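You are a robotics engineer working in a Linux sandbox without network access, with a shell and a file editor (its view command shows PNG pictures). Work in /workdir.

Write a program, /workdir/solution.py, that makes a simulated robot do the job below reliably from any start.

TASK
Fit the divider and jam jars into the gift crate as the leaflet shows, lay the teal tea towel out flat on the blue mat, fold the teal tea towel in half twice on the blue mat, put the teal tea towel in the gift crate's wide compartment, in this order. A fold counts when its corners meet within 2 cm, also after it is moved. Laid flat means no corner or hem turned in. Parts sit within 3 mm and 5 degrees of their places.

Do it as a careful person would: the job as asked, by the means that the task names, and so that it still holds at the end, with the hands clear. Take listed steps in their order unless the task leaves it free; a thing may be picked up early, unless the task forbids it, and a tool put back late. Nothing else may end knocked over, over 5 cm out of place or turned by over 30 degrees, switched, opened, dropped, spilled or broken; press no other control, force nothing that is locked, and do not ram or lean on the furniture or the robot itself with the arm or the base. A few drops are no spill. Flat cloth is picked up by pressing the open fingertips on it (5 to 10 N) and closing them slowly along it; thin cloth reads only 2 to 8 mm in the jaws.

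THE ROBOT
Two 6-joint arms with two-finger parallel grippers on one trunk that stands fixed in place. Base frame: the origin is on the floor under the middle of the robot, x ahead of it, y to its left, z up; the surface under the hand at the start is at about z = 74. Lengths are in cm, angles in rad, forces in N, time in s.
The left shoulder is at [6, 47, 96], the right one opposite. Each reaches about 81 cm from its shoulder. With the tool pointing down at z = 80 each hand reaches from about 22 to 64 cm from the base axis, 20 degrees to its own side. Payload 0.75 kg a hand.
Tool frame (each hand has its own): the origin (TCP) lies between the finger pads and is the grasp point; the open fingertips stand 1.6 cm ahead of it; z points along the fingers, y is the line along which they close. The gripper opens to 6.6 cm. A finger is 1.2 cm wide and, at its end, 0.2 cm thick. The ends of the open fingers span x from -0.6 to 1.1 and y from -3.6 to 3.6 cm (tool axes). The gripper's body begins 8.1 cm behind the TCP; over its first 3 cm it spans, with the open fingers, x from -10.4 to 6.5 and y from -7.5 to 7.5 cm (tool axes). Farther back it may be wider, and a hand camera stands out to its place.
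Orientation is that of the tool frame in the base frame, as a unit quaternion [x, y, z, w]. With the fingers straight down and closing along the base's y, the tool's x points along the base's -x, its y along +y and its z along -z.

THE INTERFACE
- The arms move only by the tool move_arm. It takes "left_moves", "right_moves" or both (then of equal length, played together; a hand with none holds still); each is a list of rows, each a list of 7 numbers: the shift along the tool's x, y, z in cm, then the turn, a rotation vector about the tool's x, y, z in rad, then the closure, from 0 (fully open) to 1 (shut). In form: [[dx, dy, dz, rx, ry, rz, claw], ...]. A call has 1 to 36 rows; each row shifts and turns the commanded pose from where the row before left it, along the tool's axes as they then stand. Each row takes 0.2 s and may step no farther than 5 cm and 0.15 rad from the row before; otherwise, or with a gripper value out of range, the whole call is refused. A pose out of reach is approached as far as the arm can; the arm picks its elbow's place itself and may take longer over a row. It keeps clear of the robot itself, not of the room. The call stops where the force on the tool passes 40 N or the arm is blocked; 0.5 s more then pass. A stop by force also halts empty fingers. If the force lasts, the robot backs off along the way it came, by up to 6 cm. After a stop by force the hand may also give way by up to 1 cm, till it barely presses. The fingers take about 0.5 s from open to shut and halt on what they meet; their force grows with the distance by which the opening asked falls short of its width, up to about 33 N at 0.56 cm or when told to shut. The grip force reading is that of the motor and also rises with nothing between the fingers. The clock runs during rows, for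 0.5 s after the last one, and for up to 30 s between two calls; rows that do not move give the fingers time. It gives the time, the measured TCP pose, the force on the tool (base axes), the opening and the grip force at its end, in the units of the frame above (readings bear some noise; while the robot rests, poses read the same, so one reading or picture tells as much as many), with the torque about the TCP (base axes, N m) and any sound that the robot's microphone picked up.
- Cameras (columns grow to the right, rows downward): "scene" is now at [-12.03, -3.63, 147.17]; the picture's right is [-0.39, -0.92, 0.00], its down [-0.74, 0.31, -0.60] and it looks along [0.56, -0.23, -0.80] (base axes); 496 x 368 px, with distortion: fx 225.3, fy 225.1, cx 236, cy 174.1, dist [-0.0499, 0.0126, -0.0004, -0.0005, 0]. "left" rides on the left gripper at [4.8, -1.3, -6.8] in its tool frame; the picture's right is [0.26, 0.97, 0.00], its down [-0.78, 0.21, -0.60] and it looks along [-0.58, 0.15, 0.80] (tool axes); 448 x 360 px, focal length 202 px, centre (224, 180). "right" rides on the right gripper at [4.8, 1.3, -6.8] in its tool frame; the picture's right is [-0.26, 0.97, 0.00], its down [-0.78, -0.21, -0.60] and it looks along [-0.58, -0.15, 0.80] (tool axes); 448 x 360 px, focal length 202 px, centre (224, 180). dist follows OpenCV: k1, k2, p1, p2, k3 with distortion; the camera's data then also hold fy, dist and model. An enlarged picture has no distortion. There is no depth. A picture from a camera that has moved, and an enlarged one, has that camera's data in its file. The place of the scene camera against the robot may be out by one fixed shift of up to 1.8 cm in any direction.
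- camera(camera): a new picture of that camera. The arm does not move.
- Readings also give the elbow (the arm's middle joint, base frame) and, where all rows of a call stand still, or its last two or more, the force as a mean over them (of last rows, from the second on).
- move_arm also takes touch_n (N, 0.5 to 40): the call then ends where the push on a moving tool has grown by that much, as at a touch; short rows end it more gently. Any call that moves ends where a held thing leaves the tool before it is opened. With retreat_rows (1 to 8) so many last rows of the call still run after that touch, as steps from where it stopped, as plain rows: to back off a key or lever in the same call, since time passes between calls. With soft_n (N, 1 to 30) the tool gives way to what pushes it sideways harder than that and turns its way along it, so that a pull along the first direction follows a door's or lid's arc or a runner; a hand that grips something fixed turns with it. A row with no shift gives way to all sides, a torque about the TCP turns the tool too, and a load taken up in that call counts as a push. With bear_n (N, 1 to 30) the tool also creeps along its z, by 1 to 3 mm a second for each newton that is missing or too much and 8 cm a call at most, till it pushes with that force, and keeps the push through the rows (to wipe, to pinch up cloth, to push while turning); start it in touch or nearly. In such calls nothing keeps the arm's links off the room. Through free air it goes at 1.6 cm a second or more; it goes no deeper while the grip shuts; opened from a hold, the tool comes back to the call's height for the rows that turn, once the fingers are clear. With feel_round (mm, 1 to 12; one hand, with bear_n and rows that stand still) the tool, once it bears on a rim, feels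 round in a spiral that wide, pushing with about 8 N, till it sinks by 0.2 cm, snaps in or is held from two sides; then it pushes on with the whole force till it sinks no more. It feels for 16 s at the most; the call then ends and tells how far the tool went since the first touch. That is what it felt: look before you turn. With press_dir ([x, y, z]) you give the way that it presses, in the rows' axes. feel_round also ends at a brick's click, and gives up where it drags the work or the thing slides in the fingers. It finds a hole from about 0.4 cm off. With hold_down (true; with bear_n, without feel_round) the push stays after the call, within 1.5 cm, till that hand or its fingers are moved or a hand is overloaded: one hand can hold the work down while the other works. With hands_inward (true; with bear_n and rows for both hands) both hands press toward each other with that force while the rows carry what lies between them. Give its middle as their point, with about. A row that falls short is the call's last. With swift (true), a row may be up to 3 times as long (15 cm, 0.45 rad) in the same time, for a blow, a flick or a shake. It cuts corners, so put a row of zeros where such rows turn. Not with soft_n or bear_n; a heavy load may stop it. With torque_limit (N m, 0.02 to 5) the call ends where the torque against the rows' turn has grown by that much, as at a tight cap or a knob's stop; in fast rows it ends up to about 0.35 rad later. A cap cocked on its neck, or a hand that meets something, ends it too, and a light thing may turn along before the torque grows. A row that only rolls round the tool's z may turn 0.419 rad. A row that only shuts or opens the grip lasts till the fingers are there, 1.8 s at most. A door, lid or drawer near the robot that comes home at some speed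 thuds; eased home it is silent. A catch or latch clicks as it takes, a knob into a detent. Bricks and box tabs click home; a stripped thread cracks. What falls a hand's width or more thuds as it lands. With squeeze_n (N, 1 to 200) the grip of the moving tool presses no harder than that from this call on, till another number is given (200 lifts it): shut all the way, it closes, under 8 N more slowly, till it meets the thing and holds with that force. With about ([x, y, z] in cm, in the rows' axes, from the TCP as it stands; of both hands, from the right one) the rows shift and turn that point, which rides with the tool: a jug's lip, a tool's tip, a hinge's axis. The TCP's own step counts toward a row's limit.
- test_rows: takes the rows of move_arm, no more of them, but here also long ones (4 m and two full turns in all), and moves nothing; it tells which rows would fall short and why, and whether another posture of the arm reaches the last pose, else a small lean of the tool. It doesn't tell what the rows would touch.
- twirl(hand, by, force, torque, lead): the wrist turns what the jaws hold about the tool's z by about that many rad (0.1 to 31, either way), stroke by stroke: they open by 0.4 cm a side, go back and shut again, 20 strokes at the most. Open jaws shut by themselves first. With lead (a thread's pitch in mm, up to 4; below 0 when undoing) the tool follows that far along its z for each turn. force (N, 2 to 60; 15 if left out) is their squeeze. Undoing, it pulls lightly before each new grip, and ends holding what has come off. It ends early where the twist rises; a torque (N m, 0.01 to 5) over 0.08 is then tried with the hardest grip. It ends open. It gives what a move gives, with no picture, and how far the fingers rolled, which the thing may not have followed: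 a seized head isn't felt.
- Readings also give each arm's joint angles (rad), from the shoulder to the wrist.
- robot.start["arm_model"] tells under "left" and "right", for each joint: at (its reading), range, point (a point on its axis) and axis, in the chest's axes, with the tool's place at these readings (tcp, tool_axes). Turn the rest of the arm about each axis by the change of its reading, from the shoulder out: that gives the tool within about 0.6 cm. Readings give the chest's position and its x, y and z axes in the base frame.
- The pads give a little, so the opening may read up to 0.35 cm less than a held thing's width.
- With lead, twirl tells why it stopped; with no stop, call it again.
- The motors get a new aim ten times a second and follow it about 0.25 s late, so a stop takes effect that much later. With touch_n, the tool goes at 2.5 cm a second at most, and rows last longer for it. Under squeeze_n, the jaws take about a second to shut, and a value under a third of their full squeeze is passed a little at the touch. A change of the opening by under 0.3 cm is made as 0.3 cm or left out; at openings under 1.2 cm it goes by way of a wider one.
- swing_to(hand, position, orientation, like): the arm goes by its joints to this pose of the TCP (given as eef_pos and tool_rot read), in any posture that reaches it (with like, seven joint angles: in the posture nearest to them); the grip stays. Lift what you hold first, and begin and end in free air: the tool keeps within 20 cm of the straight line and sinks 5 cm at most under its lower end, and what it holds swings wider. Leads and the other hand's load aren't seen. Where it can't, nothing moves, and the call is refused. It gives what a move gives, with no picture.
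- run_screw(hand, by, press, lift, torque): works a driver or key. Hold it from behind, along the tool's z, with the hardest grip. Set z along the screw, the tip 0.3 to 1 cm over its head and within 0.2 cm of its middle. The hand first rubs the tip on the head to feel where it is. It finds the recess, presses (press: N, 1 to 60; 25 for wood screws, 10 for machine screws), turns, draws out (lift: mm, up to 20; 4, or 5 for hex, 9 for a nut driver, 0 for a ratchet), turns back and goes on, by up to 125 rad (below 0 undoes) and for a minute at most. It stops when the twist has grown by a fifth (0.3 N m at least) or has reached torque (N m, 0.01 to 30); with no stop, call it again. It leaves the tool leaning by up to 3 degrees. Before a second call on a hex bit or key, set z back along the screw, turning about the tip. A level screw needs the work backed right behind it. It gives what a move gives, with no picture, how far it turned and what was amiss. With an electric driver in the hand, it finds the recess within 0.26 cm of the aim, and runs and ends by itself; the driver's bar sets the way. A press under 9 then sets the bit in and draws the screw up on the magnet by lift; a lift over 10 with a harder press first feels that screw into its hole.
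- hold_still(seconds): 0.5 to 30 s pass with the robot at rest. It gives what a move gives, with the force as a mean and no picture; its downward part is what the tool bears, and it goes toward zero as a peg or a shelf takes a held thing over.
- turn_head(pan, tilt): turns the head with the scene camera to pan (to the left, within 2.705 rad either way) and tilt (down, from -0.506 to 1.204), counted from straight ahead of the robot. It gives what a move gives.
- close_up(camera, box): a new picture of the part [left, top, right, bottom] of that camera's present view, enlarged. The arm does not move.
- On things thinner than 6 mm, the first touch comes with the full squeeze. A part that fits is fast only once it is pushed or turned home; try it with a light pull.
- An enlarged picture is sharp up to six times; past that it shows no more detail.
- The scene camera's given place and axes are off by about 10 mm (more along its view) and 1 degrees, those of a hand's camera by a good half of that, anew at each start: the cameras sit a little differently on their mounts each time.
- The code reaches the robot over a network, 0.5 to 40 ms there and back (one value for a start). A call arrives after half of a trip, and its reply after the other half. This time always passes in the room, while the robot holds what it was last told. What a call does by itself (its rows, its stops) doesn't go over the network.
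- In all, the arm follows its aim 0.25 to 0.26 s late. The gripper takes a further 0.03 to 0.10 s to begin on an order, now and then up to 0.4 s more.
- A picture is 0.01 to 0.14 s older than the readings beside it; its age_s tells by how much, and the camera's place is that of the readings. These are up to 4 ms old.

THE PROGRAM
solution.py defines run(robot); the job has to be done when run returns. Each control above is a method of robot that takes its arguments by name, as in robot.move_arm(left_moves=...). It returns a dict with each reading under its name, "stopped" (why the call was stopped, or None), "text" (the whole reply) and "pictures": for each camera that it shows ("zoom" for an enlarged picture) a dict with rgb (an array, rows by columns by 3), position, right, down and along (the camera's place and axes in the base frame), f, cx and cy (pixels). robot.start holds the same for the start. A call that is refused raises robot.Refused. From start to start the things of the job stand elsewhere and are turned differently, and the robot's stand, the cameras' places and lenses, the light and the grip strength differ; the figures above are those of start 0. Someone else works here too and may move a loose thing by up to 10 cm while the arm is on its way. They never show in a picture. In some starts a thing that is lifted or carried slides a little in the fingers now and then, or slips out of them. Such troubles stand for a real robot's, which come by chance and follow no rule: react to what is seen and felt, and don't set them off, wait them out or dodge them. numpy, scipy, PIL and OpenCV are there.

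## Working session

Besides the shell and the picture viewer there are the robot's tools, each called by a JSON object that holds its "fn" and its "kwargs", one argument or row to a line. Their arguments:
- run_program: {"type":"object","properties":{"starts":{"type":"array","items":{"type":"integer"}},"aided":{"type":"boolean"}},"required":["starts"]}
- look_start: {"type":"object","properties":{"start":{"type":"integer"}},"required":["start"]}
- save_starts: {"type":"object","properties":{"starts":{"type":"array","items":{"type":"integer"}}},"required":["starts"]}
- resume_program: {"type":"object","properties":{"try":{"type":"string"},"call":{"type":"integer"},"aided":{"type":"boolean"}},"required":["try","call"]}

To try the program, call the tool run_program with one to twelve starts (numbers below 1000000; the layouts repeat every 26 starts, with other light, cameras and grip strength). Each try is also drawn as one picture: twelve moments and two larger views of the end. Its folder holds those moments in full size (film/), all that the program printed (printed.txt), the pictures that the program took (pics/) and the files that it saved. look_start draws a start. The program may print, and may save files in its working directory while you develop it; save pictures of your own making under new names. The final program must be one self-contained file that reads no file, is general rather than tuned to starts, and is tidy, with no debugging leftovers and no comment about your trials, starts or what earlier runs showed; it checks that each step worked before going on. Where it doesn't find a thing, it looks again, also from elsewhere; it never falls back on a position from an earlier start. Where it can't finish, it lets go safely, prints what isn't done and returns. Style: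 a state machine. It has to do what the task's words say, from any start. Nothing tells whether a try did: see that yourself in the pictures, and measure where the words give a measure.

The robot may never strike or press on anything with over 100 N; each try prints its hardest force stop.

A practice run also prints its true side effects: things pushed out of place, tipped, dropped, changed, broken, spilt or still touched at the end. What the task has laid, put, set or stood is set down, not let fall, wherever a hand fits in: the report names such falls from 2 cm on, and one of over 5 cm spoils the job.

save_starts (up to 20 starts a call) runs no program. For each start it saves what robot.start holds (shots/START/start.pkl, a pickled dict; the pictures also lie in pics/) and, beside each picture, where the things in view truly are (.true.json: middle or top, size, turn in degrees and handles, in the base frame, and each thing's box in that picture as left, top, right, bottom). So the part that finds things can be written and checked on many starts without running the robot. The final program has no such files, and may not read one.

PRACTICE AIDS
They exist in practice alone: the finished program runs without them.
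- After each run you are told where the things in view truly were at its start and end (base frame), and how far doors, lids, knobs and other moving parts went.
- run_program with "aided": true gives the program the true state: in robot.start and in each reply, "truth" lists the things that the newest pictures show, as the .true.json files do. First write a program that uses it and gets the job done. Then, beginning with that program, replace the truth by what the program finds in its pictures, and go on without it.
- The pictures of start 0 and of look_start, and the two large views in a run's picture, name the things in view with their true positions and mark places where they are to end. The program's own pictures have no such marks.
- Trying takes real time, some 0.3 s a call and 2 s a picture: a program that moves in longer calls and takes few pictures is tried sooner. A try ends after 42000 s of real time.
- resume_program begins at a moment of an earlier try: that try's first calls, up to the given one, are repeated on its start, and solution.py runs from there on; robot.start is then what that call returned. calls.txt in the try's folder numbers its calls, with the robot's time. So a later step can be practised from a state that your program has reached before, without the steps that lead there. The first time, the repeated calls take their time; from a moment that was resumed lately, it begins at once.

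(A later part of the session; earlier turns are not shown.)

```bash
cd /workdir && cat src/10_core.py src/30_rig.py
```

```text
import itertools
import re

import cv2
import numpy as np
from scipy import ndimage
from scipy.optimize import least_squares, linear_sum_assignment, minimize
from scipy.spatial.transform import Rotation

TABLE_Z = 74.0
UP = np.array([0.0, 0.0, 1.0])


class Retry(Exception):
    """A step did not work; the state machine decides what to try next."""


def first_that_works(plan, options):
    for option in options[:-1]:
        try:
            return plan(option)
        except Retry:
            pass
    return plan(options[-1])


# ---------------------------------------------------------------- geometry

def unit(v):
    v = np.asarray(v, float)
    return v / (np.linalg.norm(v, axis=-1, keepdims=True) + 1e-12)


def dist(a, b):
    return float(np.linalg.norm(np.subtract(a, b)))


def wrap(angle):
    return (angle + np.pi) % (2 * np.pi) - np.pi


def heading(v):
    return float(np.arctan2(v[1], v[0]))


def along(angle):
    return np.array([np.cos(angle), np.sin(angle)])


def across(v):
    return np.array([-v[1], v[0]])


def at(xy, z):
    xy = np.asarray(xy, float)[..., :2]
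    return np.concatenate([xy, np.broadcast_to(z, xy.shape[:-1])[..., None]], axis=-1)


def turn(rotvec):
    return Rotation.from_rotvec(rotvec).as_matrix()


def rotvec_of(matrix):
    return Rotation.from_matrix(matrix).as_rotvec()


def rot_y(angle):
    c, s = np.cos(angle), np.sin(angle)
    return np.array([[c, 0, s], [0, 1, 0], [-s, 0, c]])


def rot_z(angle):
    c, s = np.cos(angle), np.sin(angle)
    return np.array([[c, -s, 0], [s, c, 0], [0, 0, 1]])


def pointing_down(yaw, lean=(0.0, 0.0)):
    """Tool axes with the hand camera facing `yaw`; the fingertips lean toward the vector `lean` by its length."""
    return turn([lean[1], -lean[0], 0.0]) @ rot_z(yaw) @ np.diag([-1.0, 1.0, -1.0])


class Pose:
    """A rigid frame: origin p and axes R (columns)."""

    def __init__(self, p=(0.0, 0.0, 0.0), R=np.eye(3)):
        self.p, self.R = np.array(p, float), np.array(R, float)

    def __matmul__(self, other):
        return Pose(self.p + self.R @ other.p, self.R @ other.R)

    def __call__(self, points):
        return np.asarray(points, float) @ self.R.T + self.p

    def inv(self):
        return Pose(-self.R.T @ self.p, self.R.T)

    def shifted(self, by):
        return Pose(self.p + by, self.R)

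    def raised(self, height):
        return self.shifted(height * UP)

    def nudged(self, x):
        """This frame turned by x[:3] and shifted by x[3:], both in its own axes."""
        return self @ Pose(x[3:], turn(x[:3]))

    def offset_from(self, other):
        d = other.inv() @ self
        return np.r_[rotvec_of(d.R), d.p]

    @property
    def yaw(self):
        return heading(self.R[:, 0])

    @property
    def tilt(self):
        return float(np.arccos(np.clip(self.R[2, 2], -1, 1)))


# ---------------------------------------------------------------- arms

UPPER_ARM = np.array([5.955, 0.0, 30.0])
FOREARM, HAND_LENGTH = 30.0, 19.97
FINGERTIP = 1.5
FULL_OPENING = 6.6
JOINT_LOW = np.array([-2.9, -1.7, 0.50, -2.0, 0.15, -3.0])
JOINT_HIGH = np.array([2.9, 1.18, 3.0, 2.0, 2.14, 3.0])
JOINT_FRICTION = np.array([0.0025, 0.019, 0.007, 0.0025, 0.004, 0.0035])
JOINT_SAG = np.array([0.0, -0.025, -0.005, 0.0, 0.0, 0.0])
MAX_LEAN = 0.7
MAX_ROWS = 36


class Arm:
    """Kinematics and state of one arm. Its joints trail the command by sag and friction, which it learns and leads."""

    def __init__(self, side, start):
        self.side = side
        model = start["arm_model"][side]
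        self.shoulder = np.add(start["chest position"], model["point"][1])
        mirror = np.sign(model["axis"][0][2])
        self.signs = np.array([mirror, 1, 1, mirror, 1, mirror])
        self.claw, self.adrift = 0.0, False
        self.offsets, self.base, self.mount = np.zeros(6), np.zeros(3), None
        self.read(start)
        self.goal = self.command = self.reading
        self.way, self.lag = np.zeros(6), np.c_[JOINT_SAG, JOINT_FRICTION]
        self.doubt = np.array([np.diag([0.01, 0.3 * f]) ** 2 for f in JOINT_FRICTION])

    def forward(self, q):
        upper = rot_z(q[0]) @ rot_y(q[1])
        fore = upper @ rot_y(q[2])
        R = fore @ rot_z(q[3]) @ rot_y(q[4]) @ rot_z(q[5])
        return Pose(self.shoulder + self.base + upper @ UPPER_ARM + FOREARM * fore[:, 2] + HAND_LENGTH * R[:, 2], R)

    def inverse(self, pose):
        w = pose.p - HAND_LENGTH * pose.R[:, 2] - self.shoulder - self.base
        upper, crank = np.linalg.norm(UPPER_ARM), np.arctan2(UPPER_ARM[0], UPPER_ARM[2])
        bend = np.arccos(np.clip((w @ w - upper ** 2 - FOREARM ** 2) / (2 * upper * FOREARM), -1, 1))
        lift = np.arctan2(np.hypot(w[0], w[1]), w[2]) - np.arctan2(FOREARM * np.sin(bend),
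                                                                   upper + FOREARM * np.cos(bend))
        q = [heading(w), lift - crank, bend + crank]
        m = (rot_z(q[0]) @ rot_y(q[1] + q[2])).T @ pose.R
        return np.array(q + [np.arctan2(m[1, 2], m[0, 2]), np.arccos(np.clip(m[2, 2], -1, 1)),
                             np.arctan2(m[2, 1], -m[2, 0])])

    def margin(self, pose):
        """How far (rad) the nearest joint stays from its end at this pose; below zero it is out of reach."""
        q = self.inverse(pose) - self.offsets
        return float(np.minimum(q - JOINT_LOW, JOINT_HIGH - q).min())

    def true_pose(self, q, reading):
        """Where the tool is at these motor readings, once the joints' offsets are allowed for."""
        return self.forward(q + self.offsets).shifted(reading.p - self.forward(q).p + self.base)

    def read(self, reply):
        self.q = np.delete(reply[self.side + "_joint angles"], 2) * self.signs
        self.reading = Pose(reply[self.side + "_eef_pos"], self.forward(self.q).R)
        self.pose = self.true_pose(self.q, self.reading)
        self.width = reply[self.side + "_width"]
        self.force = np.array(reply[self.side + "_ft_force"])

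    @property
    def tip(self):
        return self.pose([0.0, 0.0, FINGERTIP])

    @property
    def yaw(self):
        return heading(-self.pose.R[:, 0])

    def reach(self, tip, yaw, lean=(0.0, 0.0), level=False, margin=0.03):
        """The pose with the fingertips at `tip`, leaning outward as far as the reach needs (None if it is too far).

        With `level` it leans only about the closing line, so that both fingertips stay at one height."""
        way = unit(np.subtract(tip, self.shoulder)[:2])
        if level:
            way = along(yaw) * np.sign(along(yaw) @ way)
        for more in np.arange(0.0, MAX_LEAN, 0.02):
            R = pointing_down(yaw, more * way + lean)
            pose = Pose(tip - FINGERTIP * R[:, 2], R)
            if self.margin(pose) > margin and self.inverse(pose)[2] > np.interp(more, [0, 0.35, 0.6], [1.1, 1.0, 0.6]):
                return pose
        return None

    def within_reach(self, pose):
        """This pose or, if the arm cannot take it, one that leans differently about the fingertips."""
        return pose if self.margin(pose) > 0 else self.reach(pose(FINGERTIP * UP), heading(-pose.R[:, 0])) or pose

    def loads(self):
        """The factors on each joint's sag and friction at the goal; the shoulder's grow with the reach."""
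        factors = np.c_[np.ones(6), self.way]
        extension = dist(self.goal([0, 0, -12])[:2], self.shoulder[:2]) / 50
        factors[1] *= [extension, 0.3 + 0.7 * extension]
        return factors

    def learn_lag(self):
        """After a move through free air: a Kalman update of each joint's sag and friction from what it fell short by."""
        h = self.loads()
        ph = np.einsum("jab,jb->ja", self.doubt, h)
        gain = ph / (np.sum(ph * h, axis=1) + 0.002 ** 2)[:, None]
        self.lag = self.lag + gain * (self.inverse(self.goal) - self.inverse(self.pose))[:, None]
        self.doubt = self.doubt - gain[:, :, None] * ph[:, None]

    def line(self, a, b, count):
        """Poses on the straight line from a to b, turning the way the joints would."""
        qa, qb = self.inverse(a), self.inverse(b)
        return [Pose(a.p + t * (b.p - a.p), self.forward(qa + t * (qb - qa)).R)
                for t in np.arange(1, count + 1) / count]

    def steps(self, a, b, step):
        spin = np.abs(self.inverse(b) - self.inverse(a))
        angle = max(np.linalg.norm(rotvec_of(a.R.T @ b.R)), spin[5] - spin[0])
        return max(1, int(np.ceil(max(dist(a.p, b.p) / step, angle / min(0.11, 0.06 * step)))))

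    def commands(self, poses):
        """The commands under which the tool passes through these poses."""
        commands, q = [], self.inverse(self.pose)
        self.doubt = self.doubt + np.diag([0.0015 + 0.0002 * dist(self.pose.p, poses[-1].p), 0.0]) ** 2
        for self.goal in poses:
            need = self.inverse(self.goal) - q
            self.way = np.where(np.abs(need) > 0.001, np.sign(need), self.way)
            q = q + need
            commands.append(self.forward(q - self.offsets + np.sum(self.lag * self.loads(), axis=1)).shifted(-self.base))
        return commands

    def rows(self, commands, claws):
        """Gives (row, command after it) for each row that it takes to pass through these commands."""
        rows, here = [], self.command
        for there, claw in zip(commands, claws):
            x = there.offset_from(here)
            parts = int(max(np.linalg.norm(x[:3]) / 0.149, np.linalg.norm(x[3:]) / 4.95)) + 1
            for k in range(parts):
                row = [*turn(-x[:3] * k / parts) @ x[3:] / parts, *x[:3] / parts, claw]
                rows.append(([float(v) for v in row], here.nudged(x * (k + 1) / parts)))
            here = there
        return rows


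def claw_for(opening):
    return float(np.clip(1 - opening / FULL_OPENING, 0, 1))


class Body:
    """The robot's two arms and head."""

    def __init__(self, robot):
        self.robot = robot
        self.left, self.right = Arm("left", robot.start), Arm("right", robot.start)
        self.arms = (self.left, self.right)
        self.reply = robot.start

    def note(self, reply):
        self.reply = reply
        for arm in self.arms:
            arm.read(reply)
        return reply

    def send(self, rows, **options):
        """Plays {arm: rows}; gives the reason if that was stopped."""
        count = max(len(r) for r in rows.values())
        rows = {arm: r + [([0.0] * 6 + r[-1][0][6:], r[-1][1])] * (count - len(r)) for arm, r in rows.items()}
        done = 0
        while done < count:
            part = {arm: r[done:done + MAX_ROWS] for arm, r in rows.items()}
            reply = self.note(self.robot.move_arm(**{arm.side + "_moves": [row for row, _ in r]
                                                     for arm, r in part.items()}, **options))
            stopped, short = reply["stopped"], [arm for arm in rows if f"{arm.side} hand out of reach" in reply["text"]]
            row = re.search(r"row (\d+)", stopped or "")
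            played = int(row.group(1)) if row else min(MAX_ROWS, count - done)
            for arm, r in part.items():
                before = r[played - 2][1] if played > 1 else arm.command
                arm.claw, arm.command = r[played - 1][0][6], r[played - 1][1]
                if stopped:
                    way = unit(arm.command.p - before.p)
                    arm.command = arm.command.shifted(way * (way @ (arm.reading.p - arm.command.p)))
            if stopped: dbg('STOP', stopped[:110], [arm.width for arm in rows])  # DBG
            if short: dbg('STOP short (block)', re.findall('can: (.*)', reply['text']))  # DBG
            if short or stopped and "left the tool" not in stopped:
                for arm in rows:
                    arm.command, arm.adrift = arm.command if stopped else arm.commands([arm.pose])[0], True
                return stopped or "a pose was out of reach"
            done += played
        return None

    def move(self, routes, step=3.5, opening=None, free=True, **options):
        """Takes each arm of {arm: [poses]} through its poses on straight lines, all in step. A `free` move is to
        meet nothing; any other gives the reason if it was stopped."""
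        paths = {arm: [] for arm in routes}
        last = {arm: arm.pose for arm in routes}
        for goals in zip(*routes.values()):
            count = max(arm.steps(last[arm], goal, step) for arm, goal in zip(routes, goals))
            for arm, goal in zip(routes, goals):
                paths[arm] += arm.line(last[arm], goal, count)
                last[arm] = goal
        stopped = self.send({arm: arm.rows(arm.commands(path),
                                           itertools.repeat(arm.claw if opening is None else claw_for(opening)))
                             for arm, path in paths.items()}, **options)
        if free and stopped:
            raise Retry("a hand was held up on its way")
        for arm in routes:
            if free and not arm.adrift:
                arm.learn_lag()
        return stopped

    def go(self, arm, *poses, **options):
        return self.move({arm: poses}, **options)

    def grip(self, arms, opening, count=1, wait=0, **options):
        """Brings the fingers to this opening over `count` rows."""
        claws = {arm: [*np.linspace(arm.claw, claw_for(opening), count + 1)[1:], *[claw_for(opening)] * wait]
                 for arm in arms}
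        return self.send({arm: arm.rows([arm.command] * len(c), c) for arm, c in claws.items()}, **options)

    def press(self, arm, force, shifts, openings, **options):
        """Bears down with this force while the tool passes through the shifts and the fingers through the openings."""
        start = arm.command
        rows = arm.rows([start.shifted(shift) for shift in shifts], [claw_for(w) for w in openings])
        return self.send({arm: rows}, bear_n=force, press_dir=(start.R.T @ -UP).tolist(), **options)

    def jump(self, arm, goal):
        """Commands a nearby pose outright, so that the command is known again after a press or a stop."""
        command = arm.commands([goal])[0]
        try:
            self.note(self.robot.swing_to(hand=arm.side, position=command.p.tolist(),
                                          orientation=Rotation.from_matrix(command.R).as_quat().tolist()))
        except self.robot.Refused:
            dbg('STOP swing refused (block)')  # DBG
            arm.command, arm.adrift = arm.commands([arm.pose])[0], True
            self.go(arm, goal, free=False)
        else:
            arm.command, arm.adrift = command, False
            arm.learn_lag()


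# ---------------------------------------------------------------- the robot with its cameras

FINGER = np.array([[-0.7, 0.0, 1.7], [1.0, 0.0, 1.7], [-0.7, 0.4, 1.7], [1.6, 0.0, -3], [1.6, 4.0, -3],
                   [-1.5, 0.0, -5.5], [-1.5, 1.0, -8], [-1.5, 6, -8], [1.6, 0.0, -5.5], [1.6, 5, -5.5]])
HAND_BODY = np.array([[x, side * y, z] for side in (-1, -0.5, 0, 0.5, 1) for x, y, z in (
    (-10.4, 4, -8.1), (-7, 4, -8.1), (-3, 7.5, -8.1), (3, 7.5, -8.1), (6.5, 2.5, -8.1), (5.5, 2.5, -6.0))])
TRUNK_FRONT, TRUNK_TOP = 18.3, 83.5
LEAFLET_FRONT = 65.0


class Rig(Body):
    """The robot in a frame that is tied to the mat; the head stays still once the mat is found."""

    def __init__(self, robot):
        super().__init__(robot)
        self.mat = self.scene = None

    def park(self, *arms, opening=None):
        def route(arm):
            side = np.sign(arm.shoulder[1])
            return [arm.reach(at(arm.tip, max(arm.tip[2], TABLE_Z + 14)), arm.yaw) or arm.pose,
                    arm.reach(np.array([30.0, 58.0 * side, TABLE_Z + 30]), 0.45 * side)]

        first_that_works(lambda step: self.move({arm: route(arm) for arm in arms or self.arms}, step, opening), (3.5, 2.0, 1.5))
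        for arm in arms or self.arms:
            if arm.adrift:
                self.jump(arm, arm.goal)

    def look(self, arm):
        view = View(self.robot.camera(camera=arm.side)["pictures"][arm.side], arm.mount and arm.pose @ arm.mount)
        for side in (-1, 1):
            view.hide(arm.pose((FINGER + [0, arm.width / 2, 0]) * [1, side, 1]))
        return view

    def survey(self, centre, half, z=(TABLE_Z, TABLE_Z)):
        """An enlarged scene picture of the box over centre ± half."""
        corners = np.array([at(np.add(centre, np.multiply(half, s)), h)
                            for s in ((-1, -1), (-1, 1), (1, 1), (1, -1)) for h in z])
        pixels = self.scene.project(corners)
        middle, size = (pixels.max(axis=0) + pixels.min(axis=0)) / 2, np.array(self.scene.rgb.shape[1::-1])
        half_box = size * min(0.5, (np.ptp(pixels, axis=0) / size).max() / 2)
        middle = np.clip(middle, half_box, size - half_box)
        box = [int(v) for v in (*middle - half_box, *middle + half_box)]
        view = View(self.robot.close_up(camera="scene", box=box)["pictures"]["zoom"], self.scene.pose)
        view.hide(np.array([[x, y, TRUNK_TOP] for x in (0, TRUNK_FRONT) for y in (-65, 65)]))
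        return view

    def look_over(self, arm, xy):
        """A picture of the table around this place from high in the hand, which is then parked again."""
        way, far = unit(xy - arm.shoulder[:2]), dist(xy, arm.shoulder[:2])
        out = np.clip(far - 8, 25, 45)
        self.go(arm, arm.reach(at(arm.shoulder[:2] + out * way, TABLE_Z + 25), heading(way),
                               way * np.interp(far - out, [8, 25], [-0.25, 0])), opening=FULL_OPENING)
        view = self.look(arm)
        self.park(arm)
        return view

    def search(self, find, centre, half, z=(TABLE_Z, TABLE_Z)):
        """What `find` makes of a picture of this box from the head or, if that is nothing, of one from either hand."""
        found = find(self.survey(centre, half, z))
        for arm in (self.right, self.left):
            found = found or find(self.look_over(arm, centre))
        return found

    def aim_head(self, pan):
        """Turns the head to the table, finds the mat and calibrates the scene camera on it."""
        self.note(self.robot.turn_head(pan=pan, tilt=0.9))
        self.scene = View(self.robot.camera(camera="scene")["pictures"]["scene"])
        mat = find_mat(self.scene)
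        view = None if mat is None else self.survey(mat, MAT_HALF + 3)
        pose = view and fit_grid(view, mat)
        if pose is None:
            raise Retry("the mat is not in view")
        view.pose = pose
        self.mat = mat + mat_cell([view], mat)
        self.scene.pose = pose

    def calibrate(self, arm):
        """Finds the arm's joint offsets and its camera's mount from views of the mat in several postures."""
        side = np.sign(arm.shoulder[1])
        spots = [(-20, 4, 28, 0.8, 0.0), (-8, 2, 20, 0.0, 0.0), (-2, 0, 14, 0.7, 0.0), (4, 0, 10, 1.5, 0.15),
                 (-10, -6, 13, 2.6, 0.0), (6, 2, 12, 0.6, -0.2), (-10, -4, 9, -0.3, 0.2), (-6, -4, 14, -1.1, 0.0),
                 (-2, 0, 10, -1.9, -0.15)]
        shots, views = [], []
        for x, y, height, roll, lean in spots:
            xy = self.mat + [x, y - (10 if side < 0 else 0)]
            way = unit(xy - arm.shoulder[:2])
            xy = arm.shoulder[:2] + way * min(dist(xy, arm.shoulder[:2]), 63.0)
            self.go(arm, arm.reach(at(xy, TABLE_Z + height), heading(way) + side * roll, lean * across(way)),
                    opening=FULL_OPENING)
            view = self.look(arm)
            view.pose = fit_grid(view, self.mat)
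            if view.pose:
                views.append(view)
                shots.append((arm.q, arm.reading, view.pose))
                misfit = fit_arm(arm, arm.reading.inv() @ view.given, shots)
                self.note(self.reply)
        if len(shots) < 4 or misfit > 1.5:
            raise Retry(f"the {arm.side} hand could not be calibrated")
        arm.base = arm.base + at(-mat_cell(views, self.mat), 0)
        self.note(self.reply)
        dbg('cal', len(shots), round(misfit, 2))  # DBG

    def recentre(self):
        """Moves the frame from the mat's roughly known place to where the arms' own readings put it."""
        shift = at(np.mean([arm.base for arm in self.arms], axis=0), 0)
        self.mat, self.scene.pose = self.mat - shift[:2], self.scene.pose.shifted(-shift)
        for arm in self.arms:
            arm.base, arm.goal = arm.base - shift, arm.goal.shifted(-shift)
        self.note(self.reply)
```

```bash
cd /workdir && cat src/20_vision.py src/40_crate_vision.py
```

```text
# ---------------------------------------------------------------- pictures

class View:
    """A picture without distortion and the pose of the camera that took it (axes: right, down, along)."""

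    def __init__(self, picture, pose=None):
        self.rgb = picture["rgb"].astype(np.float32)
        self.f, self.centre = picture["f"], np.array([picture["cx"], picture["cy"]], float)
        axes = np.array([picture["right"], picture["down"], picture["along"]], float).T
        self.given = Pose(picture["position"], Rotation.from_matrix(axes).as_matrix())
        self.pose = pose or self.given
        self.clear = np.ones(self.rgb.shape[:2], np.float32)

    def project(self, points, pose=None):
        p = (pose or self.pose).inv()(points)
        return self.centre + self.f * p[..., :2] / np.maximum(p[..., 2:], 0.1)

    def rays(self, pixels):
        """Directions in the camera's own axes."""
        p = (np.asarray(pixels, float) - self.centre) / self.f
        return np.concatenate([p, np.ones_like(p[..., :1])], axis=-1)

    def onto(self, pixels, z=TABLE_Z, pose=None):
        """Where these pixels lie on the level plane at height z."""
        pose = pose or self.pose
        d = self.rays(pixels) @ pose.R.T
        return pose.p[:2] + d[..., :2] * (z - pose.p[2]) / np.minimum(d[..., 2:], -0.02)

    def sample(self, image, pixels):
        pixels = np.asarray(pixels, np.float32)
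        flat = pixels.reshape(-1, pixels.shape[-2] if pixels.ndim > 2 else 1, 2)
        values = cv2.remap(image, flat[..., 0], flat[..., 1], cv2.INTER_LINEAR)
        return values.reshape(pixels.shape[:-1] + image.shape[2:])

    def hide(self, points):
        """Marks as hidden what the convex body with these corners covers."""
        depth = self.pose.inv()(points)[:, 2] - 0.5
        cuts = [a + (b - a) * da / (da - db) for a, da in zip(points, depth) for b, db in zip(points, depth) if da > 0 > db]
        if depth.max() > 0:
            corners = self.project(np.array([*points[depth > 0], *cuts]))
            cv2.fillConvexPoly(self.clear, cv2.convexHull(corners.astype(np.int32)), 0)

    def sees(self, pixels):
        return self.sample(self.clear, pixels) > 0.99


def plan_points(centre, half, pitch):
    """The points of a raster that covers centre ± half; its first axis runs along x."""
    axes = [c + np.arange(-h, h + pitch / 2, pitch) for c, h in zip(centre, half)]
    return np.stack(np.meshgrid(*axes, indexing="ij"), axis=-1)


def disc(radius):
    return cv2.getStructuringElement(cv2.MORPH_ELLIPSE, (2 * int(radius) + 1,) * 2)


def opened(mask, radius):
    return cv2.morphologyEx(mask.astype(np.uint8), cv2.MORPH_OPEN, disc(radius)) > 0


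def closed(mask, radius):
    return cv2.morphologyEx(mask.astype(np.uint8), cv2.MORPH_CLOSE, disc(radius)) > 0


# ---------------------------------------------------------------- the mat, whose grid calibrates cameras and arms

MAT_HALF = np.array([21.0, 26.0])
GRID = 2.0


def is_blue(rgb):
    r, g, b = np.moveaxis(cv2.GaussianBlur(rgb, (0, 0), 1.5), -1, 0)
    return (b - g > 0.13 * b) & (b > 60) & (g > 0.98 * r)


def is_pale(rgb):
    return (np.ptp(rgb, axis=-1) < 0.25 * rgb.max(axis=-1)) & (rgb[..., 1] > 90)


def find_mat(view):
    """The mat's middle: the place where its outline holds the most blue and the least bare table."""
    pitch = 0.5
    points = plan_points((45.0, 0.0), MAT_HALF + 25, pitch)
    top = view.sample(view.rgb, view.project(at(points, TABLE_Z)))
    blue = is_blue(top)
    votes = blue.astype(np.float32) - opened(is_pale(top) & ~blue, 1.5 / pitch)
    score = cv2.boxFilter(votes, -1, tuple((2 * MAT_HALF[::-1] / pitch + 1).astype(int)),
                          borderType=cv2.BORDER_CONSTANT)
    return points[np.unravel_index(score.argmax(), score.shape)] if score.max() > 0.15 else None


def mat_cell(views, mat):
    """The shift by whole grid cells that puts the mat's outline where these views show it."""
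    normals = np.repeat([[1, 0], [-1, 0], [0, 1], [0, -1]], 50, axis=0)
    outline = mat + MAT_HALF * (normals + np.abs(normals[:, ::-1]) * np.tile(np.linspace(-1, 1, 50), 4)[:, None])
    shifts = plan_points((0, 0), (4 * GRID,) * 2, GRID).reshape(-1, 2)
    score = np.zeros(len(shifts))
    for view in views:
        blue, pale = (mask.astype(np.float32) for mask in (is_blue(view.rgb), is_pale(view.rgb)))
        inner, outer = (view.project(at(outline + shifts[:, None] + d * normals, TABLE_Z)) for d in (-0.8, 0.8))
        score += np.sum(view.sample(blue, inner) * view.sample(pale, outer) - view.sample(blue, outer), axis=1)
    return shifts[score.argmax()]


def grid_points(view, mat):
    """Pixels on the mat's lines, the axis (0 or 1) that each one fixes, and a pixel's size along that axis."""
    blue = ndimage.binary_erosion(closed(is_blue(view.rgb), 3), iterations=3)
    grey = view.rgb[..., 0] + view.rgb[..., 1]
    xx, xy, yy = (ndimage.gaussian_filter(grey, 1.1, order=o) for o in ((0, 2), (1, 1), (2, 0)))
    ridge = np.maximum(np.hypot((xx - yy) / 2, xy) - (xx + yy) / 2, 0) * blue
    line = blue & (ridge > np.percentile(ridge[blue], 85)) if blue.any() else blue
    angle = np.arctan2(*(cv2.GaussianBlur(t * ridge, (0, 0), 1.5)[line] for t in (-2 * xy, yy - xx))) / 2
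    pixels, normal = np.argwhere(line)[:, ::-1].astype(float), along(angle).T
    points = view.onto(pixels)
    way = np.abs(unit(view.onto(pixels + across(normal.T).T) - points))
    axis = way.argmin(axis=1)
    size = np.abs(view.onto(pixels + normal) - points)[np.arange(len(axis)), axis]
    keep = (way.max(axis=1) > 0.92) & (size < 0.33) & np.all(np.abs(points - mat) < MAT_HALF + 1, axis=1)
    return pixels[keep][::2], axis[keep][::2], size[keep][::2]


def fit_grid(view, mat):
    """The camera's pose from the mat's lines, taken in the grid cell nearest to view.pose; None if they don't show."""
    pixels, axis, size = grid_points(view, mat)
    if len(pixels) < 300:
        return None

    def off_line(pose, use):
        value = view.onto(pixels[use], pose=pose)[np.arange(use.sum()), axis[use]] - (mat + MAT_HALF)[axis[use]]
        return (value + GRID / 2) % GRID - GRID / 2

    points = view.onto(pixels)
    radius = max((np.linalg.norm(points - seed, axis=1) for seed in points[::20]), key=lambda r: (r < 4).sum())
    phase = [np.angle(np.exp(2j * np.pi / GRID * off_line(view.pose, (radius < 4) & (axis == k))).sum())
             for k in (0, 1)]
    start, x = view.pose.shifted(at(phase, 0) * -GRID / (2 * np.pi)), np.zeros(6)
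    for reach in (4, 6, 9, 13, 19, 28, 70):
        use = radius < reach
        fit = least_squares(lambda x: np.r_[off_line(start.nudged(x), use) / np.hypot(size[use], 0.03),
                                            x[:3] / 0.02, x[3:] / 0.5], x, loss="cauchy", f_scale=1.5, max_nfev=12)
        x = fit.x
    if np.mean(np.abs(fit.fun) < 1.2) < 0.7:
        return None
    pose = start.nudged(x)
    return pose.shifted(at(GRID * np.round((view.pose.p - pose.p) / GRID), 0))


def fit_arm(arm, given_mount, shots):
    """Sets the arm's joint offsets, base shift and camera mount from (joints, reading, camera pose) of some views."""
    spread = np.repeat([0.006, 0.04, 2.0, 0.008, 0.5], 3)

    def misfit(x):
        arm.offsets, arm.base, arm.mount = x[:6], x[6:9], given_mount.nudged(x[9:])
        errors = [seen.offset_from(arm.true_pose(q, reading) @ arm.mount) for q, reading, seen in shots]
        return np.r_[(np.array(errors) / np.repeat([0.002, 0.05], 3)).ravel(), x / spread]

    spread[0], spread[8] = 0.025, 0.15
    return np.median(np.abs(misfit(least_squares(misfit, np.zeros(15), loss="soft_l1", x_scale=spread).x)))


# ---------------------------------------------------------------- edge models

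class Edges:
    """Points on a thing's edges, each with its tangent, the way to its inner side and the colour that side gains."""

    def __init__(self, parts, channels=lambda rgb: rgb):
        self.points, self.tangents, self.normals, self.colours = (np.concatenate(c) for c in zip(*parts))
        self.channels = channels

    @staticmethod
    def line(a, b, normal, colour, count=45):
        return (np.linspace(a, b, count), *(np.tile(v, (count, 1)) for v in (unit(np.subtract(b, a)), normal, colour)))

    @staticmethod
    def arc(centre, radius, outward, colour, angles=np.arange(0, 2 * np.pi, np.pi / 12)):
        spokes = at(along(angles).T, 0)
        return centre + radius * spokes, np.cross(UP, spokes), outward * spokes, np.tile(colour, (len(angles), 1))

    def best_of(self, view, poses, gap):
        """The one of these poses at which the colours `gap` cm to either side of the edges differ the most."""
        image = self.channels(cv2.GaussianBlur(view.rgb, (0, 0), 1.0))
        inner, outer = (view.project(np.array([pose(self.points + d * self.normals) for pose in poses]))
                        for d in (gap, -gap))
        gain = np.sum((view.sample(image, inner) - view.sample(image, outer)) * self.colours, axis=-1)
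        return poses[np.sum(np.tanh(gain / 50) * view.sees(inner) * view.sees(outer), axis=1).argmax()]

    def match(self, view, pose, reach):
        """For the points in view: the strongest edge within `reach` pixels, the way across it, and its strength."""
        pixels = view.project(pose(self.points))
        tangent, normal = (view.project(pose(self.points + 0.05 * v)) - pixels for v in (self.tangents, self.normals))
        way = across(unit(tangent).T).T
        way *= np.sign(np.sum(way * normal, axis=1))[:, None]
        steps = np.arange(-reach - 1, reach + 1.01, 0.5)
        track = pixels[:, None] + steps[:, None] * way[:, None]
        profile = view.sample(self.channels(cv2.GaussianBlur(view.rgb, (0, 0), 0.7)), track)
        gain = np.einsum("nsc,nc->ns", profile[:, 2:] - profile[:, :-2], self.colours)
        best = np.clip((gain * np.exp(-0.5 * (steps[1:-1] / reach) ** 2)).argmax(axis=1), 1, len(steps) - 4)
        before, peak, after = (gain[np.arange(len(best)), best + k] for k in (-1, 0, 1))
        shift = steps[best + 1] + 0.25 * np.clip((after - before) / (2 * peak - before - after + 1e-9), -2, 2)
        seen = view.sees(track).all(axis=1) & (view.pose.inv()(pose(self.points))[:, 2] > 2)
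        return self.points[seen], (pixels + shift[:, None] * way)[seen], way[seen], peak[seen]

    def fit(self, view, pose_of, spread, reaches):
        """The pose pose_of(x), x within about `spread` of zero, that fits best, and the share of the edges found."""
        x = np.zeros(len(spread))
        for reach in reaches:
            points, pixels, way, strength = self.match(view, pose_of(x), reach)
            weight = (strength > 8) * reach / np.sqrt(10 + len(points) / 10)

            def errors(x):
                return np.sum((view.project(pose_of(x)(points)) - pixels) * way, axis=1)

            def misfit(x):
                e = errors(x) * 3 / reach
                return np.r_[2 * weight * np.sign(e) * np.sqrt(np.log1p(e * e)), x / spread]

            x = least_squares(misfit, x, x_scale=spread, max_nfev=10).x
        return pose_of(x), np.sum((weight > 0) & (np.abs(errors(x)) < 1)) / max(len(points), 0.1 * len(self.points))


class Silhouettes:
    """What several views show of a plainly coloured, convex body; `shows` rates each pixel from 0 to 1."""

    def __init__(self, views, shows):
        self.views = views
        self.images = [((2 * shows(view.rgb) - 1) * view.clear).astype(np.float32) for view in views]

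    def core(self, points):
        """Those of these points that lie within most of them."""
        votes = sum(view.sample(image, view.project(points)) for view, image in zip(self.views, self.images))
        return points[votes > len(self.views) / 2]

    def overlap(self, pose, body, under=None):
        """The mean area by which the body covers them; `under` is a second body, which hides it from below."""
        areas = []
        for view, image in zip(self.views, self.images):
            mask, eye = np.zeros(image.shape, np.uint8), pose.inv()(view.pose.p)
            for corners, value in [(body, 1)] + [(under, 0)] * bool(under is not None and eye[2] < body[:, 2].min()):
                cv2.fillConvexPoly(mask, cv2.convexHull((16 * view.project(pose(corners))).astype(np.int32)), value, shift=4)
            areas.append(cv2.mean(image, mask)[0] * cv2.countNonZero(mask) * (view.pose.inv()(pose.p)[2] / view.f) ** 2)
        return np.mean(areas)


def best_pose(score, poses, spread):
    """The pose with the highest score, within about `spread` (turn, shift) of one of these."""
    def refined(pose):
        simplex = np.r_[np.zeros((1, 6)), np.diag(spread)]
        return pose.nudged(minimize(lambda x: -score(pose.nudged(x)), simplex[0], method="Nelder-Mead",
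                                    options={"initial_simplex": simplex, "maxfev": 200}).x)

    return refined(max(map(refined, sorted(poses, key=score)[-8:]), key=score))


def level_pose(xy, yaw):
    return Pose(at(xy, TABLE_Z), rot_z(yaw))


def hue_of(rgb):
    """Hue (rad), saturation and value."""
    hue, saturation, value = np.moveaxis(cv2.cvtColor(rgb, cv2.COLOR_RGB2HSV), -1, 0)
    return np.radians(hue), saturation, value


def has_colour(rgb, hue, spread, saturation):
    h, s, v = hue_of(rgb)
    return (np.abs(wrap(h - np.radians(hue))) < np.radians(spread)) & (s > saturation) & (v > 50)


# ---------------------------------------------------------------- the crate, in its own frame: x leads from rack to wide compartment

CRATE_HALF = np.array([14.75, 14.2])
CRATE_WALL, CRATE_FLOOR, CRATE_RIM = 0.7, 0.6, 4.2
RACK_TOP, RACK_EDGE = 2.6, -8.3
POCKET_RADIUS = 2.4
POCKETS = np.array([[-11.15, 5.3 * k] for k in range(-2, 3)])
SLOT_X, POST_TOP = -7.6, 3.8
WIDE_X, WIDE_HALF = 3.55, np.array([10.55, 13.5])
DIVIDER = np.array([1.2, 26.8, 4.8])
LID_RADIUS, LID_HEIGHT, JAR_HEIGHT = 2.06, 1.3, 6.8
LID_TOP, DIVIDER_TOP = CRATE_FLOOR + JAR_HEIGHT, CRATE_FLOOR + DIVIDER[2]
LYING_HEIGHT = CRATE_FLOOR + 2.2
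WOOD = (40, 19, 0.22)
DARK_WOOD = (14, 9, 0.4)
LID_COLOURS = {"red": lambda r, g, b: r - np.maximum(g, b) - 2 * np.abs(g - b),
               "yellow": lambda r, g, b: g - b - 1.5 * np.abs(r - g),
               "green": lambda r, g, b: g - np.maximum(r, b),
               "purple": lambda r, g, b: 2 * np.minimum(b - r, r - g),
               "pink": lambda r, g, b: 1.5 * (np.minimum(r, b) - g) - 4 * np.maximum(b - np.minimum(r + 5, 1.55 * g), 0)}
LID_PURITY = {"red": 0.35, "yellow": 0.15, "green": 0.18, "purple": 0.15, "pink": 0.08}


def likeness(rgb, colour):
    return np.maximum(LID_COLOURS[colour](*np.moveaxis(rgb, -1, 0)), -20)


def crate_edges():
    parts = [Edges.line([RACK_EDGE, -12, RACK_TOP], [RACK_EDGE, 12, RACK_TOP], [-1, 0, 0], (1, 1, 0))]
    parts += [Edges.arc(at(pocket, RACK_TOP), POCKET_RADIUS, 1, (1, 1, 0)) for pocket in POCKETS]
    for out in np.array([[1, 0], [0, 1], [-1, 0], [0, -1]]):
        for inset, side, colour in ((0, -1, (1, 1, -1)), (CRATE_WALL, 1, (1, 1, 0))):
            middle, half = out * (CRATE_HALF - inset), across(out) * (CRATE_HALF - 1.2)
            parts.append(Edges.line(at(middle - half, CRATE_RIM), at(middle + half, CRATE_RIM), at(side * out, 0), colour))
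    return Edges(parts)


CRATE_EDGES = crate_edges()


def guess_crate(view):
    """Rough poses that the crate may have, from the patch of wood that it makes; a filled rack can be missing from it."""
    pitch = 0.5
    points = plan_points((48.0, -10.0), (32, 70), pitch)
    top = view.sample(view.rgb, view.project(at(points, TABLE_Z + CRATE_RIM / 2)))
    wood = closed(opened(has_colour(top, *WOOD), 1), 2)
    labels, count = ndimage.label(opened(ndimage.binary_fill_holes(wood), 1.2 / pitch))
    for k in range(count):
        middle, size, angle = cv2.minAreaRect(points[labels == k + 1].astype(np.float32))
        if 21 < min(size) and 25 < max(size) < 40:
            return [level_pose(middle, np.radians(angle + 90 * quarter)) @ Pose([x, 0, 0])
                    for quarter in range(4) for x in (0, -3.2)]
    return []


def fit_crate(view, guesses, reach, least):
    """The crate's pose within `reach` cm of a guess; None if less than the share `least` of its edges shows."""
    poses = [level_pose(xy, guess.yaw + a) for guess in guesses for a in np.linspace(-0.025, 0.025, 5) * reach ** 2
             for xy in plan_points(guess.p[:2], (reach, reach), reach / 4).reshape(-1, 2)]
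    crate = CRATE_EDGES.best_of(view, poses, 0.1 + reach / 8)

    def pose_of(x):
        return view.pose.nudged(x[3:]) @ view.pose.inv() @ crate.nudged(np.r_[0, 0, x[2], x[:2], 0])

    pose, share = CRATE_EDGES.fit(view, pose_of, np.array([0.3, 0.3, 0.02] + [0.003] * 3 + [0.12] * 3), (4, 3, 2, 2))
    fit_crate.share = share  # DBG
    return pose if share > least else None


def cylinder(radius, low, high):
    ring = radius * along(np.arange(12) * np.pi / 6).T
    return np.r_[at(ring, low), at(ring, high)]


JAR_BODY = cylinder(2.45, -JAR_HEIGHT, 0.1)
LID_BODY = cylinder(2.18, -LID_HEIGHT, 0)
JAR_CORE = np.concatenate([cylinder(1.7, -z, z - JAR_HEIGHT) for z in np.linspace(0.7, 3.1, 5)])
GLASS_BODY = np.r_[cylinder(2.3, -JAR_HEIGHT, -2.2), cylinder(1.9, -2.2, -LID_HEIGHT)]
DIVIDER_BODY = np.array([[x, y, z] for x in (-0.7, 0.7) for y in (-13.4, 13.4) for z in (-DIVIDER[2], 0.1)])


def shows_lid(view, colour, lid):
    face = view.sample(view.rgb, view.project(lid(at(plan_points((0, 0), (1.2, 1.2), 0.3), 0))))
    return likeness(face, colour).mean() > 15


def fit_lid(view, colour, lid, shifts, spread):
    """The pose of the lid's top face, within `spread` of the given one under one of the shifts; None if it is not there."""
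    away = heading(-lid.inv()(view.pose.p))
    edges = Edges([Edges.arc(np.zeros(3), LID_RADIUS, -1, (1,), away + np.linspace(-1.6, 1.6, 40))],
                  lambda rgb: likeness(rgb, colour)[..., None])
    lid = edges.best_of(view, [lid @ Pose(shift) for shift in shifts], 0.15)
    pose, share = edges.fit(view, lambda x: lid @ Pose(x), np.array(spread), (4, 2, 2))
    fit_lid.share = share  # DBG
    return pose if share > 0.65 and shows_lid(view, colour, pose) else None


def standing_lid(view, colour, lid, reach, spread_z):
    return fit_lid(view, colour, lid, at(plan_points((0, 0), (reach, reach), 0.12).reshape(-1, 2), 0), (0.3, 0.3, spread_z))


def spot_filter(image, radius):
    return cv2.GaussianBlur(image, (0, 0), 0.55 * radius) - cv2.GaussianBlur(image, (0, 0), 1.2 * radius)


def find_lids(view, crate):
    """The lid of each jar that stands upright in or near the crate."""
    pitch = 0.25
    points = plan_points(crate.p[:2], (28, 28), pitch)
    top = view.sample(view.rgb, view.project(at(points, TABLE_Z + LID_TOP)))
    lids, free = {}, np.ones(points.shape[:2])
    for colour in LID_COLOURS:
        score = spot_filter(likeness(top, colour), LID_RADIUS / pitch) * free
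        xy = points[np.unravel_index(score.argmax(), score.shape)]
        lid = standing_lid(view, colour, Pose(at(xy, TABLE_Z + LID_TOP), crate.R), 1.5, 0.03)
        if lid:
            lids[colour] = lid
            free *= np.linalg.norm(points - lid.p[:2], axis=-1) > 2.5
    return lids


def lid_silhouettes(views, colour):
    def shows(rgb):
        purity = np.maximum(likeness(rgb, colour), 0) / np.maximum(rgb.max(axis=-1), 70)
        return np.clip((purity - np.percentile(purity, 80)) / LID_PURITY[colour] - 0.5, 0, 1)

    return Silhouettes(views, shows)


def space_over(centre, half):
    return np.array([at(plan_points(centre[:2], (half, half), 0.5), TABLE_Z + z) for z in np.arange(1, 12, 0.5)])


def find_spot(views, colour, centre, half):
    """The point over centre ± half at which the views agree best on a spot of a lid's size and this colour."""
    points = space_over(centre, half)
    spots = [spot_filter(np.maximum(likeness(view.rgb, colour), 0) * view.clear, 1.6 * view.f / dist(view.pose.p, centre))
             for view in views]
    strength = sum(view.sample(np.maximum(spot, 0), view.project(points)) for view, spot in zip(views, spots))
    return points[np.unravel_index(strength.argmax(), strength.shape)]


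def within_wood(points):
    """Which of these points, in the crate's frame, lie within the table, the crate or its fitted divider."""
    xy, (x, _, z) = points[:, :2], points.T
    inset = np.min(CRATE_HALF - np.abs(xy), axis=1)
    rack = (x < RACK_EDGE) & (np.linalg.norm(xy[:, None] - POCKETS, axis=-1).min(axis=1) > POCKET_RADIUS)
    return z < np.select([inset < 0, inset < CRATE_WALL, np.abs(x - SLOT_X) < DIVIDER[0] / 2, rack],
                         [0, CRATE_RIM, DIVIDER_TOP, RACK_TOP], CRATE_FLOOR)


def locate_standing_jar(views, colour, spot, crate):
    """The lid's top face if the views agree that its jar stands upright under this spot, where there is room for it."""
    lids = [standing_lid(view, colour, Pose(at(spot, TABLE_Z + LID_TOP)), 1.2, 0.03) for view in views]
    places = np.array([lid.p for lid in lids if lid])
    if len(places) < 2 or np.linalg.norm(places.std(axis=0)) > 0.13 * len(places):
        return None
    lid = Pose(places.mean(axis=0), crate.R)
    return None if within_wood((crate.inv() @ lid)(JAR_CORE)).mean() > 0.04 else lid


def locate_toppled_jar(views, colour, spot, crate):
    """The top face, with its y axis level, of the lid at this spot if its jar lies or leans; None if it does not show."""
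    shapes = lid_silhouettes(views, colour)
    glass = Silhouettes(views, lambda rgb: np.clip(1 - 2 * hue_of(rgb)[1], 0, 1))

    def score(lid):
        return shapes.overlap(lid, LID_BODY, GLASS_BODY) - min(4, 60 * within_wood((crate.inv() @ lid)(JAR_CORE)).mean())

    def fit(z, tilts, spread):
        poses = [Pose(at(spot, z), rot_z(yaw) @ rot_y(tilt)) @ Pose(LID_HEIGHT / 2 * UP)
                 for tilt in tilts for yaw in np.arange(0, 2 * np.pi, 0.35 / np.sin(tilt))]
        return best_pose(score, poses, spread)

    lid = fit(spot[2], np.arange(0.1, 2.4, 0.37), [0.25, 0.25, 0, 0.5, 0.5, 0.5])
    if lid(-LID_HEIGHT / 2 * UP)[2] < TABLE_Z + LYING_HEIGHT + 0.7:
        lid = fit(TABLE_Z + LYING_HEIGHT, [np.pi / 2], [0.25, 0, 0, 0, 0.5, 0.5])
        reverse = best_pose(score, [lid @ Pose(-LID_HEIGHT * UP, turn([np.pi, 0, 0]))], [0.1, 0, 0, 0, 0.3, 0.3])
        lid = max(lid, reverse, key=lambda pose: score(pose) + 0.09 * glass.overlap(pose, GLASS_BODY))
    return Pose(lid.p, rot_z(heading(lid.R[:, 2])) @ rot_y(lid.tilt)) if shapes.overlap(lid, LID_BODY, GLASS_BODY) > 0.9 else None


def shows_divider(view, pose):
    pixels = view.project(pose(np.linspace([0, -12.5, 0], [0, 12.5, 0], 50)))
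    face = view.sample(cv2.GaussianBlur(view.rgb, (0, 0), 1.0), pixels[:, None])
    hue, saturation, _ = hue_of(face)
    seen = view.sees(pixels)
    shows_divider.dbg = np.degrees(wrap(hue[seen, 0])), saturation[seen, 0]  # DBG
    return np.sum(seen & (np.abs(wrap(hue[:, 0] - 0.2)) < 0.25) & (saturation[:, 0] > 0.12)) > max(0.7 * seen.sum(), 10)


def find_divider(view, crate, height=DIVIDER_TOP):
    """The divider where it stands on its edge in or near the crate, with its top at this height."""
    points = plan_points(crate.p[:2], (28, 28), 0.25)
    top = view.sample(view.rgb, view.project(at(points, TABLE_Z + height)))
    labels, count = ndimage.label(opened(has_colour(top, *DARK_WOOD), 1))
    if not count:
        return None
    patch = points[labels == np.argmax(np.bincount(labels.ravel())[1:]) + 1]
    middle, yaw = patch.mean(axis=0), heading(np.linalg.eigh(np.cov(patch.T))[1][:, 0])
    yaw = crate.yaw + wrap(2 * (yaw - crate.yaw)) / 2
    middle = middle + unit((crate.p - view.pose.p)[:2])
    poses = [level_pose(middle, yaw + a) @ Pose([x, y, height]) for x in np.arange(-2.4, 2.5, 0.2)
             for y in np.arange(-3, 3.1, 0.5) for a in np.linspace(-0.2, 0.2, 17)]
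    eye, parts = poses[len(poses) // 2].inv()(view.pose.p), []
    for side in (-1, 1):
        x, y = side * DIVIDER[:2] / 2
        face_shows = side * (eye[0] - x) > 0
        parts += [Edges.line([x, -0.98 * y, 0], [x, 0.98 * y, 0], [-side, 0, 0], (0.6, 0.6, 0.6) if face_shows else (1, -2, 1)),
                  Edges.line([-0.3, y, 0], [0.3, y, 0], [0, -side, 0], (1, -2, 1), 4)]
    edges = Edges(parts)
    pose, share = edges.fit(view, edges.best_of(view, poses, 0.2).nudged, np.array([1e-3, 1e-3, 0.02, 0.3, 0.5, 0.03]),
                            (4, 3, 2, 2))
    find_divider.share = share  # DBG
    return pose if share > 0.4 and shows_divider(view, pose) else None


def locate_divider(views, crate):
    """The divider on the floor, on the rack or on the slots' posts, wherever two views agree best on its place."""

    def discord(pair):
        if not all(pair):
            return 1.2
        x, y, _ = np.abs(pair[0].inv()(pair[1].p))
        _, off_middle, height = np.abs(crate.inv()(pair[0].p))
        return x + 0.1 * min(y, 2) + 0.3 * min(off_middle, 2) + 0.07 * (height - DIVIDER_TOP)

    pairs = [[find_divider(view, crate, foot + DIVIDER[2]) for view in views] for foot in (CRATE_FLOOR, RACK_TOP, POST_TOP)]
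    dbg('divider at', [[d and np.r_[crate.inv()(d.p), wrap(d.yaw - crate.yaw)] for d in pair] for pair in pairs])  # DBG
    first, second = min(pairs, key=discord)
    return first or second


def locate_toppled_divider(views, crate):
    """The divider's upper edge face, whether it stands, leans or lies; None if it does not show."""
    shapes = Silhouettes(views, lambda rgb: has_colour(cv2.GaussianBlur(rgb, (0, 0), 0.7), 9, 14, 0.15))
    core = shapes.core(space_over(crate.p, 28))
    if len(core) < 100:
        return None
    yaw = heading(np.linalg.eigh(np.cov(core[:, :2].T))[1][:, 0])
    level = Pose(np.median(core, axis=0), rot_z(crate.yaw + wrap(2 * (yaw - crate.yaw)) / 2))
    box = DIVIDER / 2 * list(itertools.product((-1, 1), repeat=3))
    poses = [level @ Pose([0, y, 0], rot_y(tilt)) for y in np.arange(-4, 4.1, 1) for tilt in np.arange(-1.5, 1.6, 0.2)]
    middle = best_pose(lambda pose: shapes.overlap(pose, box), poses, [0.04, 0.25, 0.04, 0.5, 0.7, 0.5])
    locate_toppled_divider.dbg = shapes, shapes.overlap(middle, box)  # DBG
    return middle @ Pose(R=rot_y(np.pi * (middle.R[2, 2] < 0))) @ Pose(DIVIDER[2] / 2 * UP)


def between_walls(divider):
    """The divider's pose in the crate, bounded along its length by the little play that the side walls leave it."""
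    x, y, z = divider.p
    play = max(0, WIDE_HALF[1] - 0.07 - np.abs(divider.R[1, :2]) @ DIVIDER[:2] / 2)
    return Pose([x, np.clip(y, -play, play), z], divider.R) if abs(x) < CRATE_HALF[0] and abs(y) < 3 else divider


def read_leaflet(view):
    """The lids' colours in the order of POCKETS, from a drawing of the filled rack; None if there is none in view."""
    images = [likeness(view.rgb, colour) for colour in LID_COLOURS]
    score = np.max([spot_filter(image, 4) for image in images], axis=0)
    peaks = np.argwhere(score == ndimage.maximum_filter(score, 7))
    spots = peaks[np.argsort(-score[tuple(peaks.T)])[:120], ::-1].astype(float)
    wood, best, plan = has_colour(view.rgb, *WOOD).astype(np.float32), 5.0, None
    for first, last in itertools.combinations(spots, 2):
        step = (last - first) / 4
        gaps = np.linalg.norm(np.linspace(first, last, 5)[:, None] - spots, axis=-1)
        if not 6 < np.linalg.norm(step) < 30 or gaps.min(axis=1).max() > 0.25 * np.linalg.norm(step):
            continue
        row = spots[gaps.argmin(axis=1)]
        votes = np.array([view.sample(image, row) for image in images]).T
        places, order = linear_sum_assignment(-votes)
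        left, right = (view.sample(wood, row[1:4] + side * 2.5 * across(step)).mean() for side in (1, -1))
        if votes[places, order].min() > best and abs(left - right) > 0.6:
            best, plan = votes[places, order].min(), [list(LID_COLOURS)[k] for k in order[::1 if left > right else -1]]
    return plan
```

```bash
cd /workdir && cat dev/d3.py dev/ds.sh dev/mk.sh dev/res.py dev/off.py; grep -n "def dbg_div" -A22 dev/tw.py; ls runs | tail -14; cat tmp/run
```

```text
def insert_divider(g,side):
    rng=np.random.default_rng(int(abs(g.crate.p[0]*10000))); late=rng.random()<.35
    g.lift(DIVIDER_TOP+(6.4 if late else rng.uniform(5,6.4)))
    if late: g.carry(divider_pose(rng.uniform(.3,3),0,6.5,DIVIDER_TILT),step=1.0)
    dbg('DROP',g.carried.p); g.go(g.right,g.right.pose.raised(2),step=1.2,opening=4,free=False); g.held=None; raise Retry('dropped on purpose')
Packer.insert_divider=insert_divider
print=lambda *a,_p=print,**k: _p(*a,**k) if k else None
def run(robot):
    g=Job(_Log(robot)); g.until='place_jars'; g.work()
bash /workdir/dev/s.sh $1 'DIV|DROP|RETRY|STOP .*(force|block)|STATE (stand|raise|place_jars)|PIV' 170 | grep -v purpose | sed -E 's/array|[][()]//g; s/ +/ /g; s/, /,/g' | tr '\n' ';' | sed 's/==/\n==/g; s/;DROP/\n DROP/g'; echo
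#!/bin/bash
# mk.sh eN [extra files]
cd /workdir; e=$1; shift; cat src/[0-9]*.py dev/logwrap.py "$@" dev/$e.py > solution.py
def run(robot):
    A=open('/workdir/tmp/run').readline().split()[2:]
    g,g.first_state=last(robot,Job); g.visits=dict.fromkeys(STATES,0)
    g.smoothings=0; d={'untuck':2,'smooth':2,'spread':2,'first_fold':3,'second_fold':4,'put_away':5,'slide_back':5}
    if g.first_state in d: g.done,g.first_state=d[g.first_state],'check_towel'
    elif not hasattr(g,'done'): g.done=0
    g.once='once' in A; g.halt='halt' in A; [exec(a,globals(),dict(g=g)) for a in A if '=' in a]; g.work()
"""offline: exec this, then g=load(run,tag)"""
import os,glob
os.makedirs('/workdir/tmp/off',exist_ok=True); os.chdir('/workdir/tmp/off')
exec(''.join(open(f).read() for f in sorted(glob.glob('/workdir/src/[0-9]*.py'))+['/workdir/dev/logwrap.py','/workdir/dev/tw.py']))
def load(run,tag):
    s,extra=_pk.load(open(f'/workdir/runs/{run}/snap_{tag}.pkl','rb')); g=_live(s); g.__class__=Job; g.arms=(g.left,g.right); return g
def keeps(f):
    with open(f,'rb') as h:
        while True:
            try: yield _pk.load(h)
            except EOFError: return
def unpack(d):
    v=View(d); v.clear=d['clear'].astype(np.float32); return v
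def cloths(run):
    """the cloth of each survey_towel of a run"""
    for tag,k in keeps(f'/workdir/runs/{run}/keep.pkl'):
        if tag.strip()=='view':
            lo,hi=k[2]; yield find_cloth(unpack(k[0]),k[1],(lo+hi)/2,(hi-lo)/2)
77:def dbg_div(g,D,views):
78-    t=g.robot.thing('divider') if g.robot.start.get('truth') else None; L=D and g.crate.inv()@D
79-    dbg('DIV',g.robot.n,D and (L([0,0,-2.4]).round(1),round(np.degrees(np.arctan2(L.R[0,2],L.R[2,2]))),L.R[[0,2],1].round(2),round(locate_toppled_divider.dbg[1])),'true',t and (g.crate.inv()(t['centre']).round(1),t['tilt']),keep=(g.crate,t,*views))
229_start7
230_start16
230_start2
230_start209
230_start3
230_start41
230_start524
230_start7
231_start2
231_start209
231_start3
231_start32
231_start41
231_start7
220_start15 87 g.until='spread'
```

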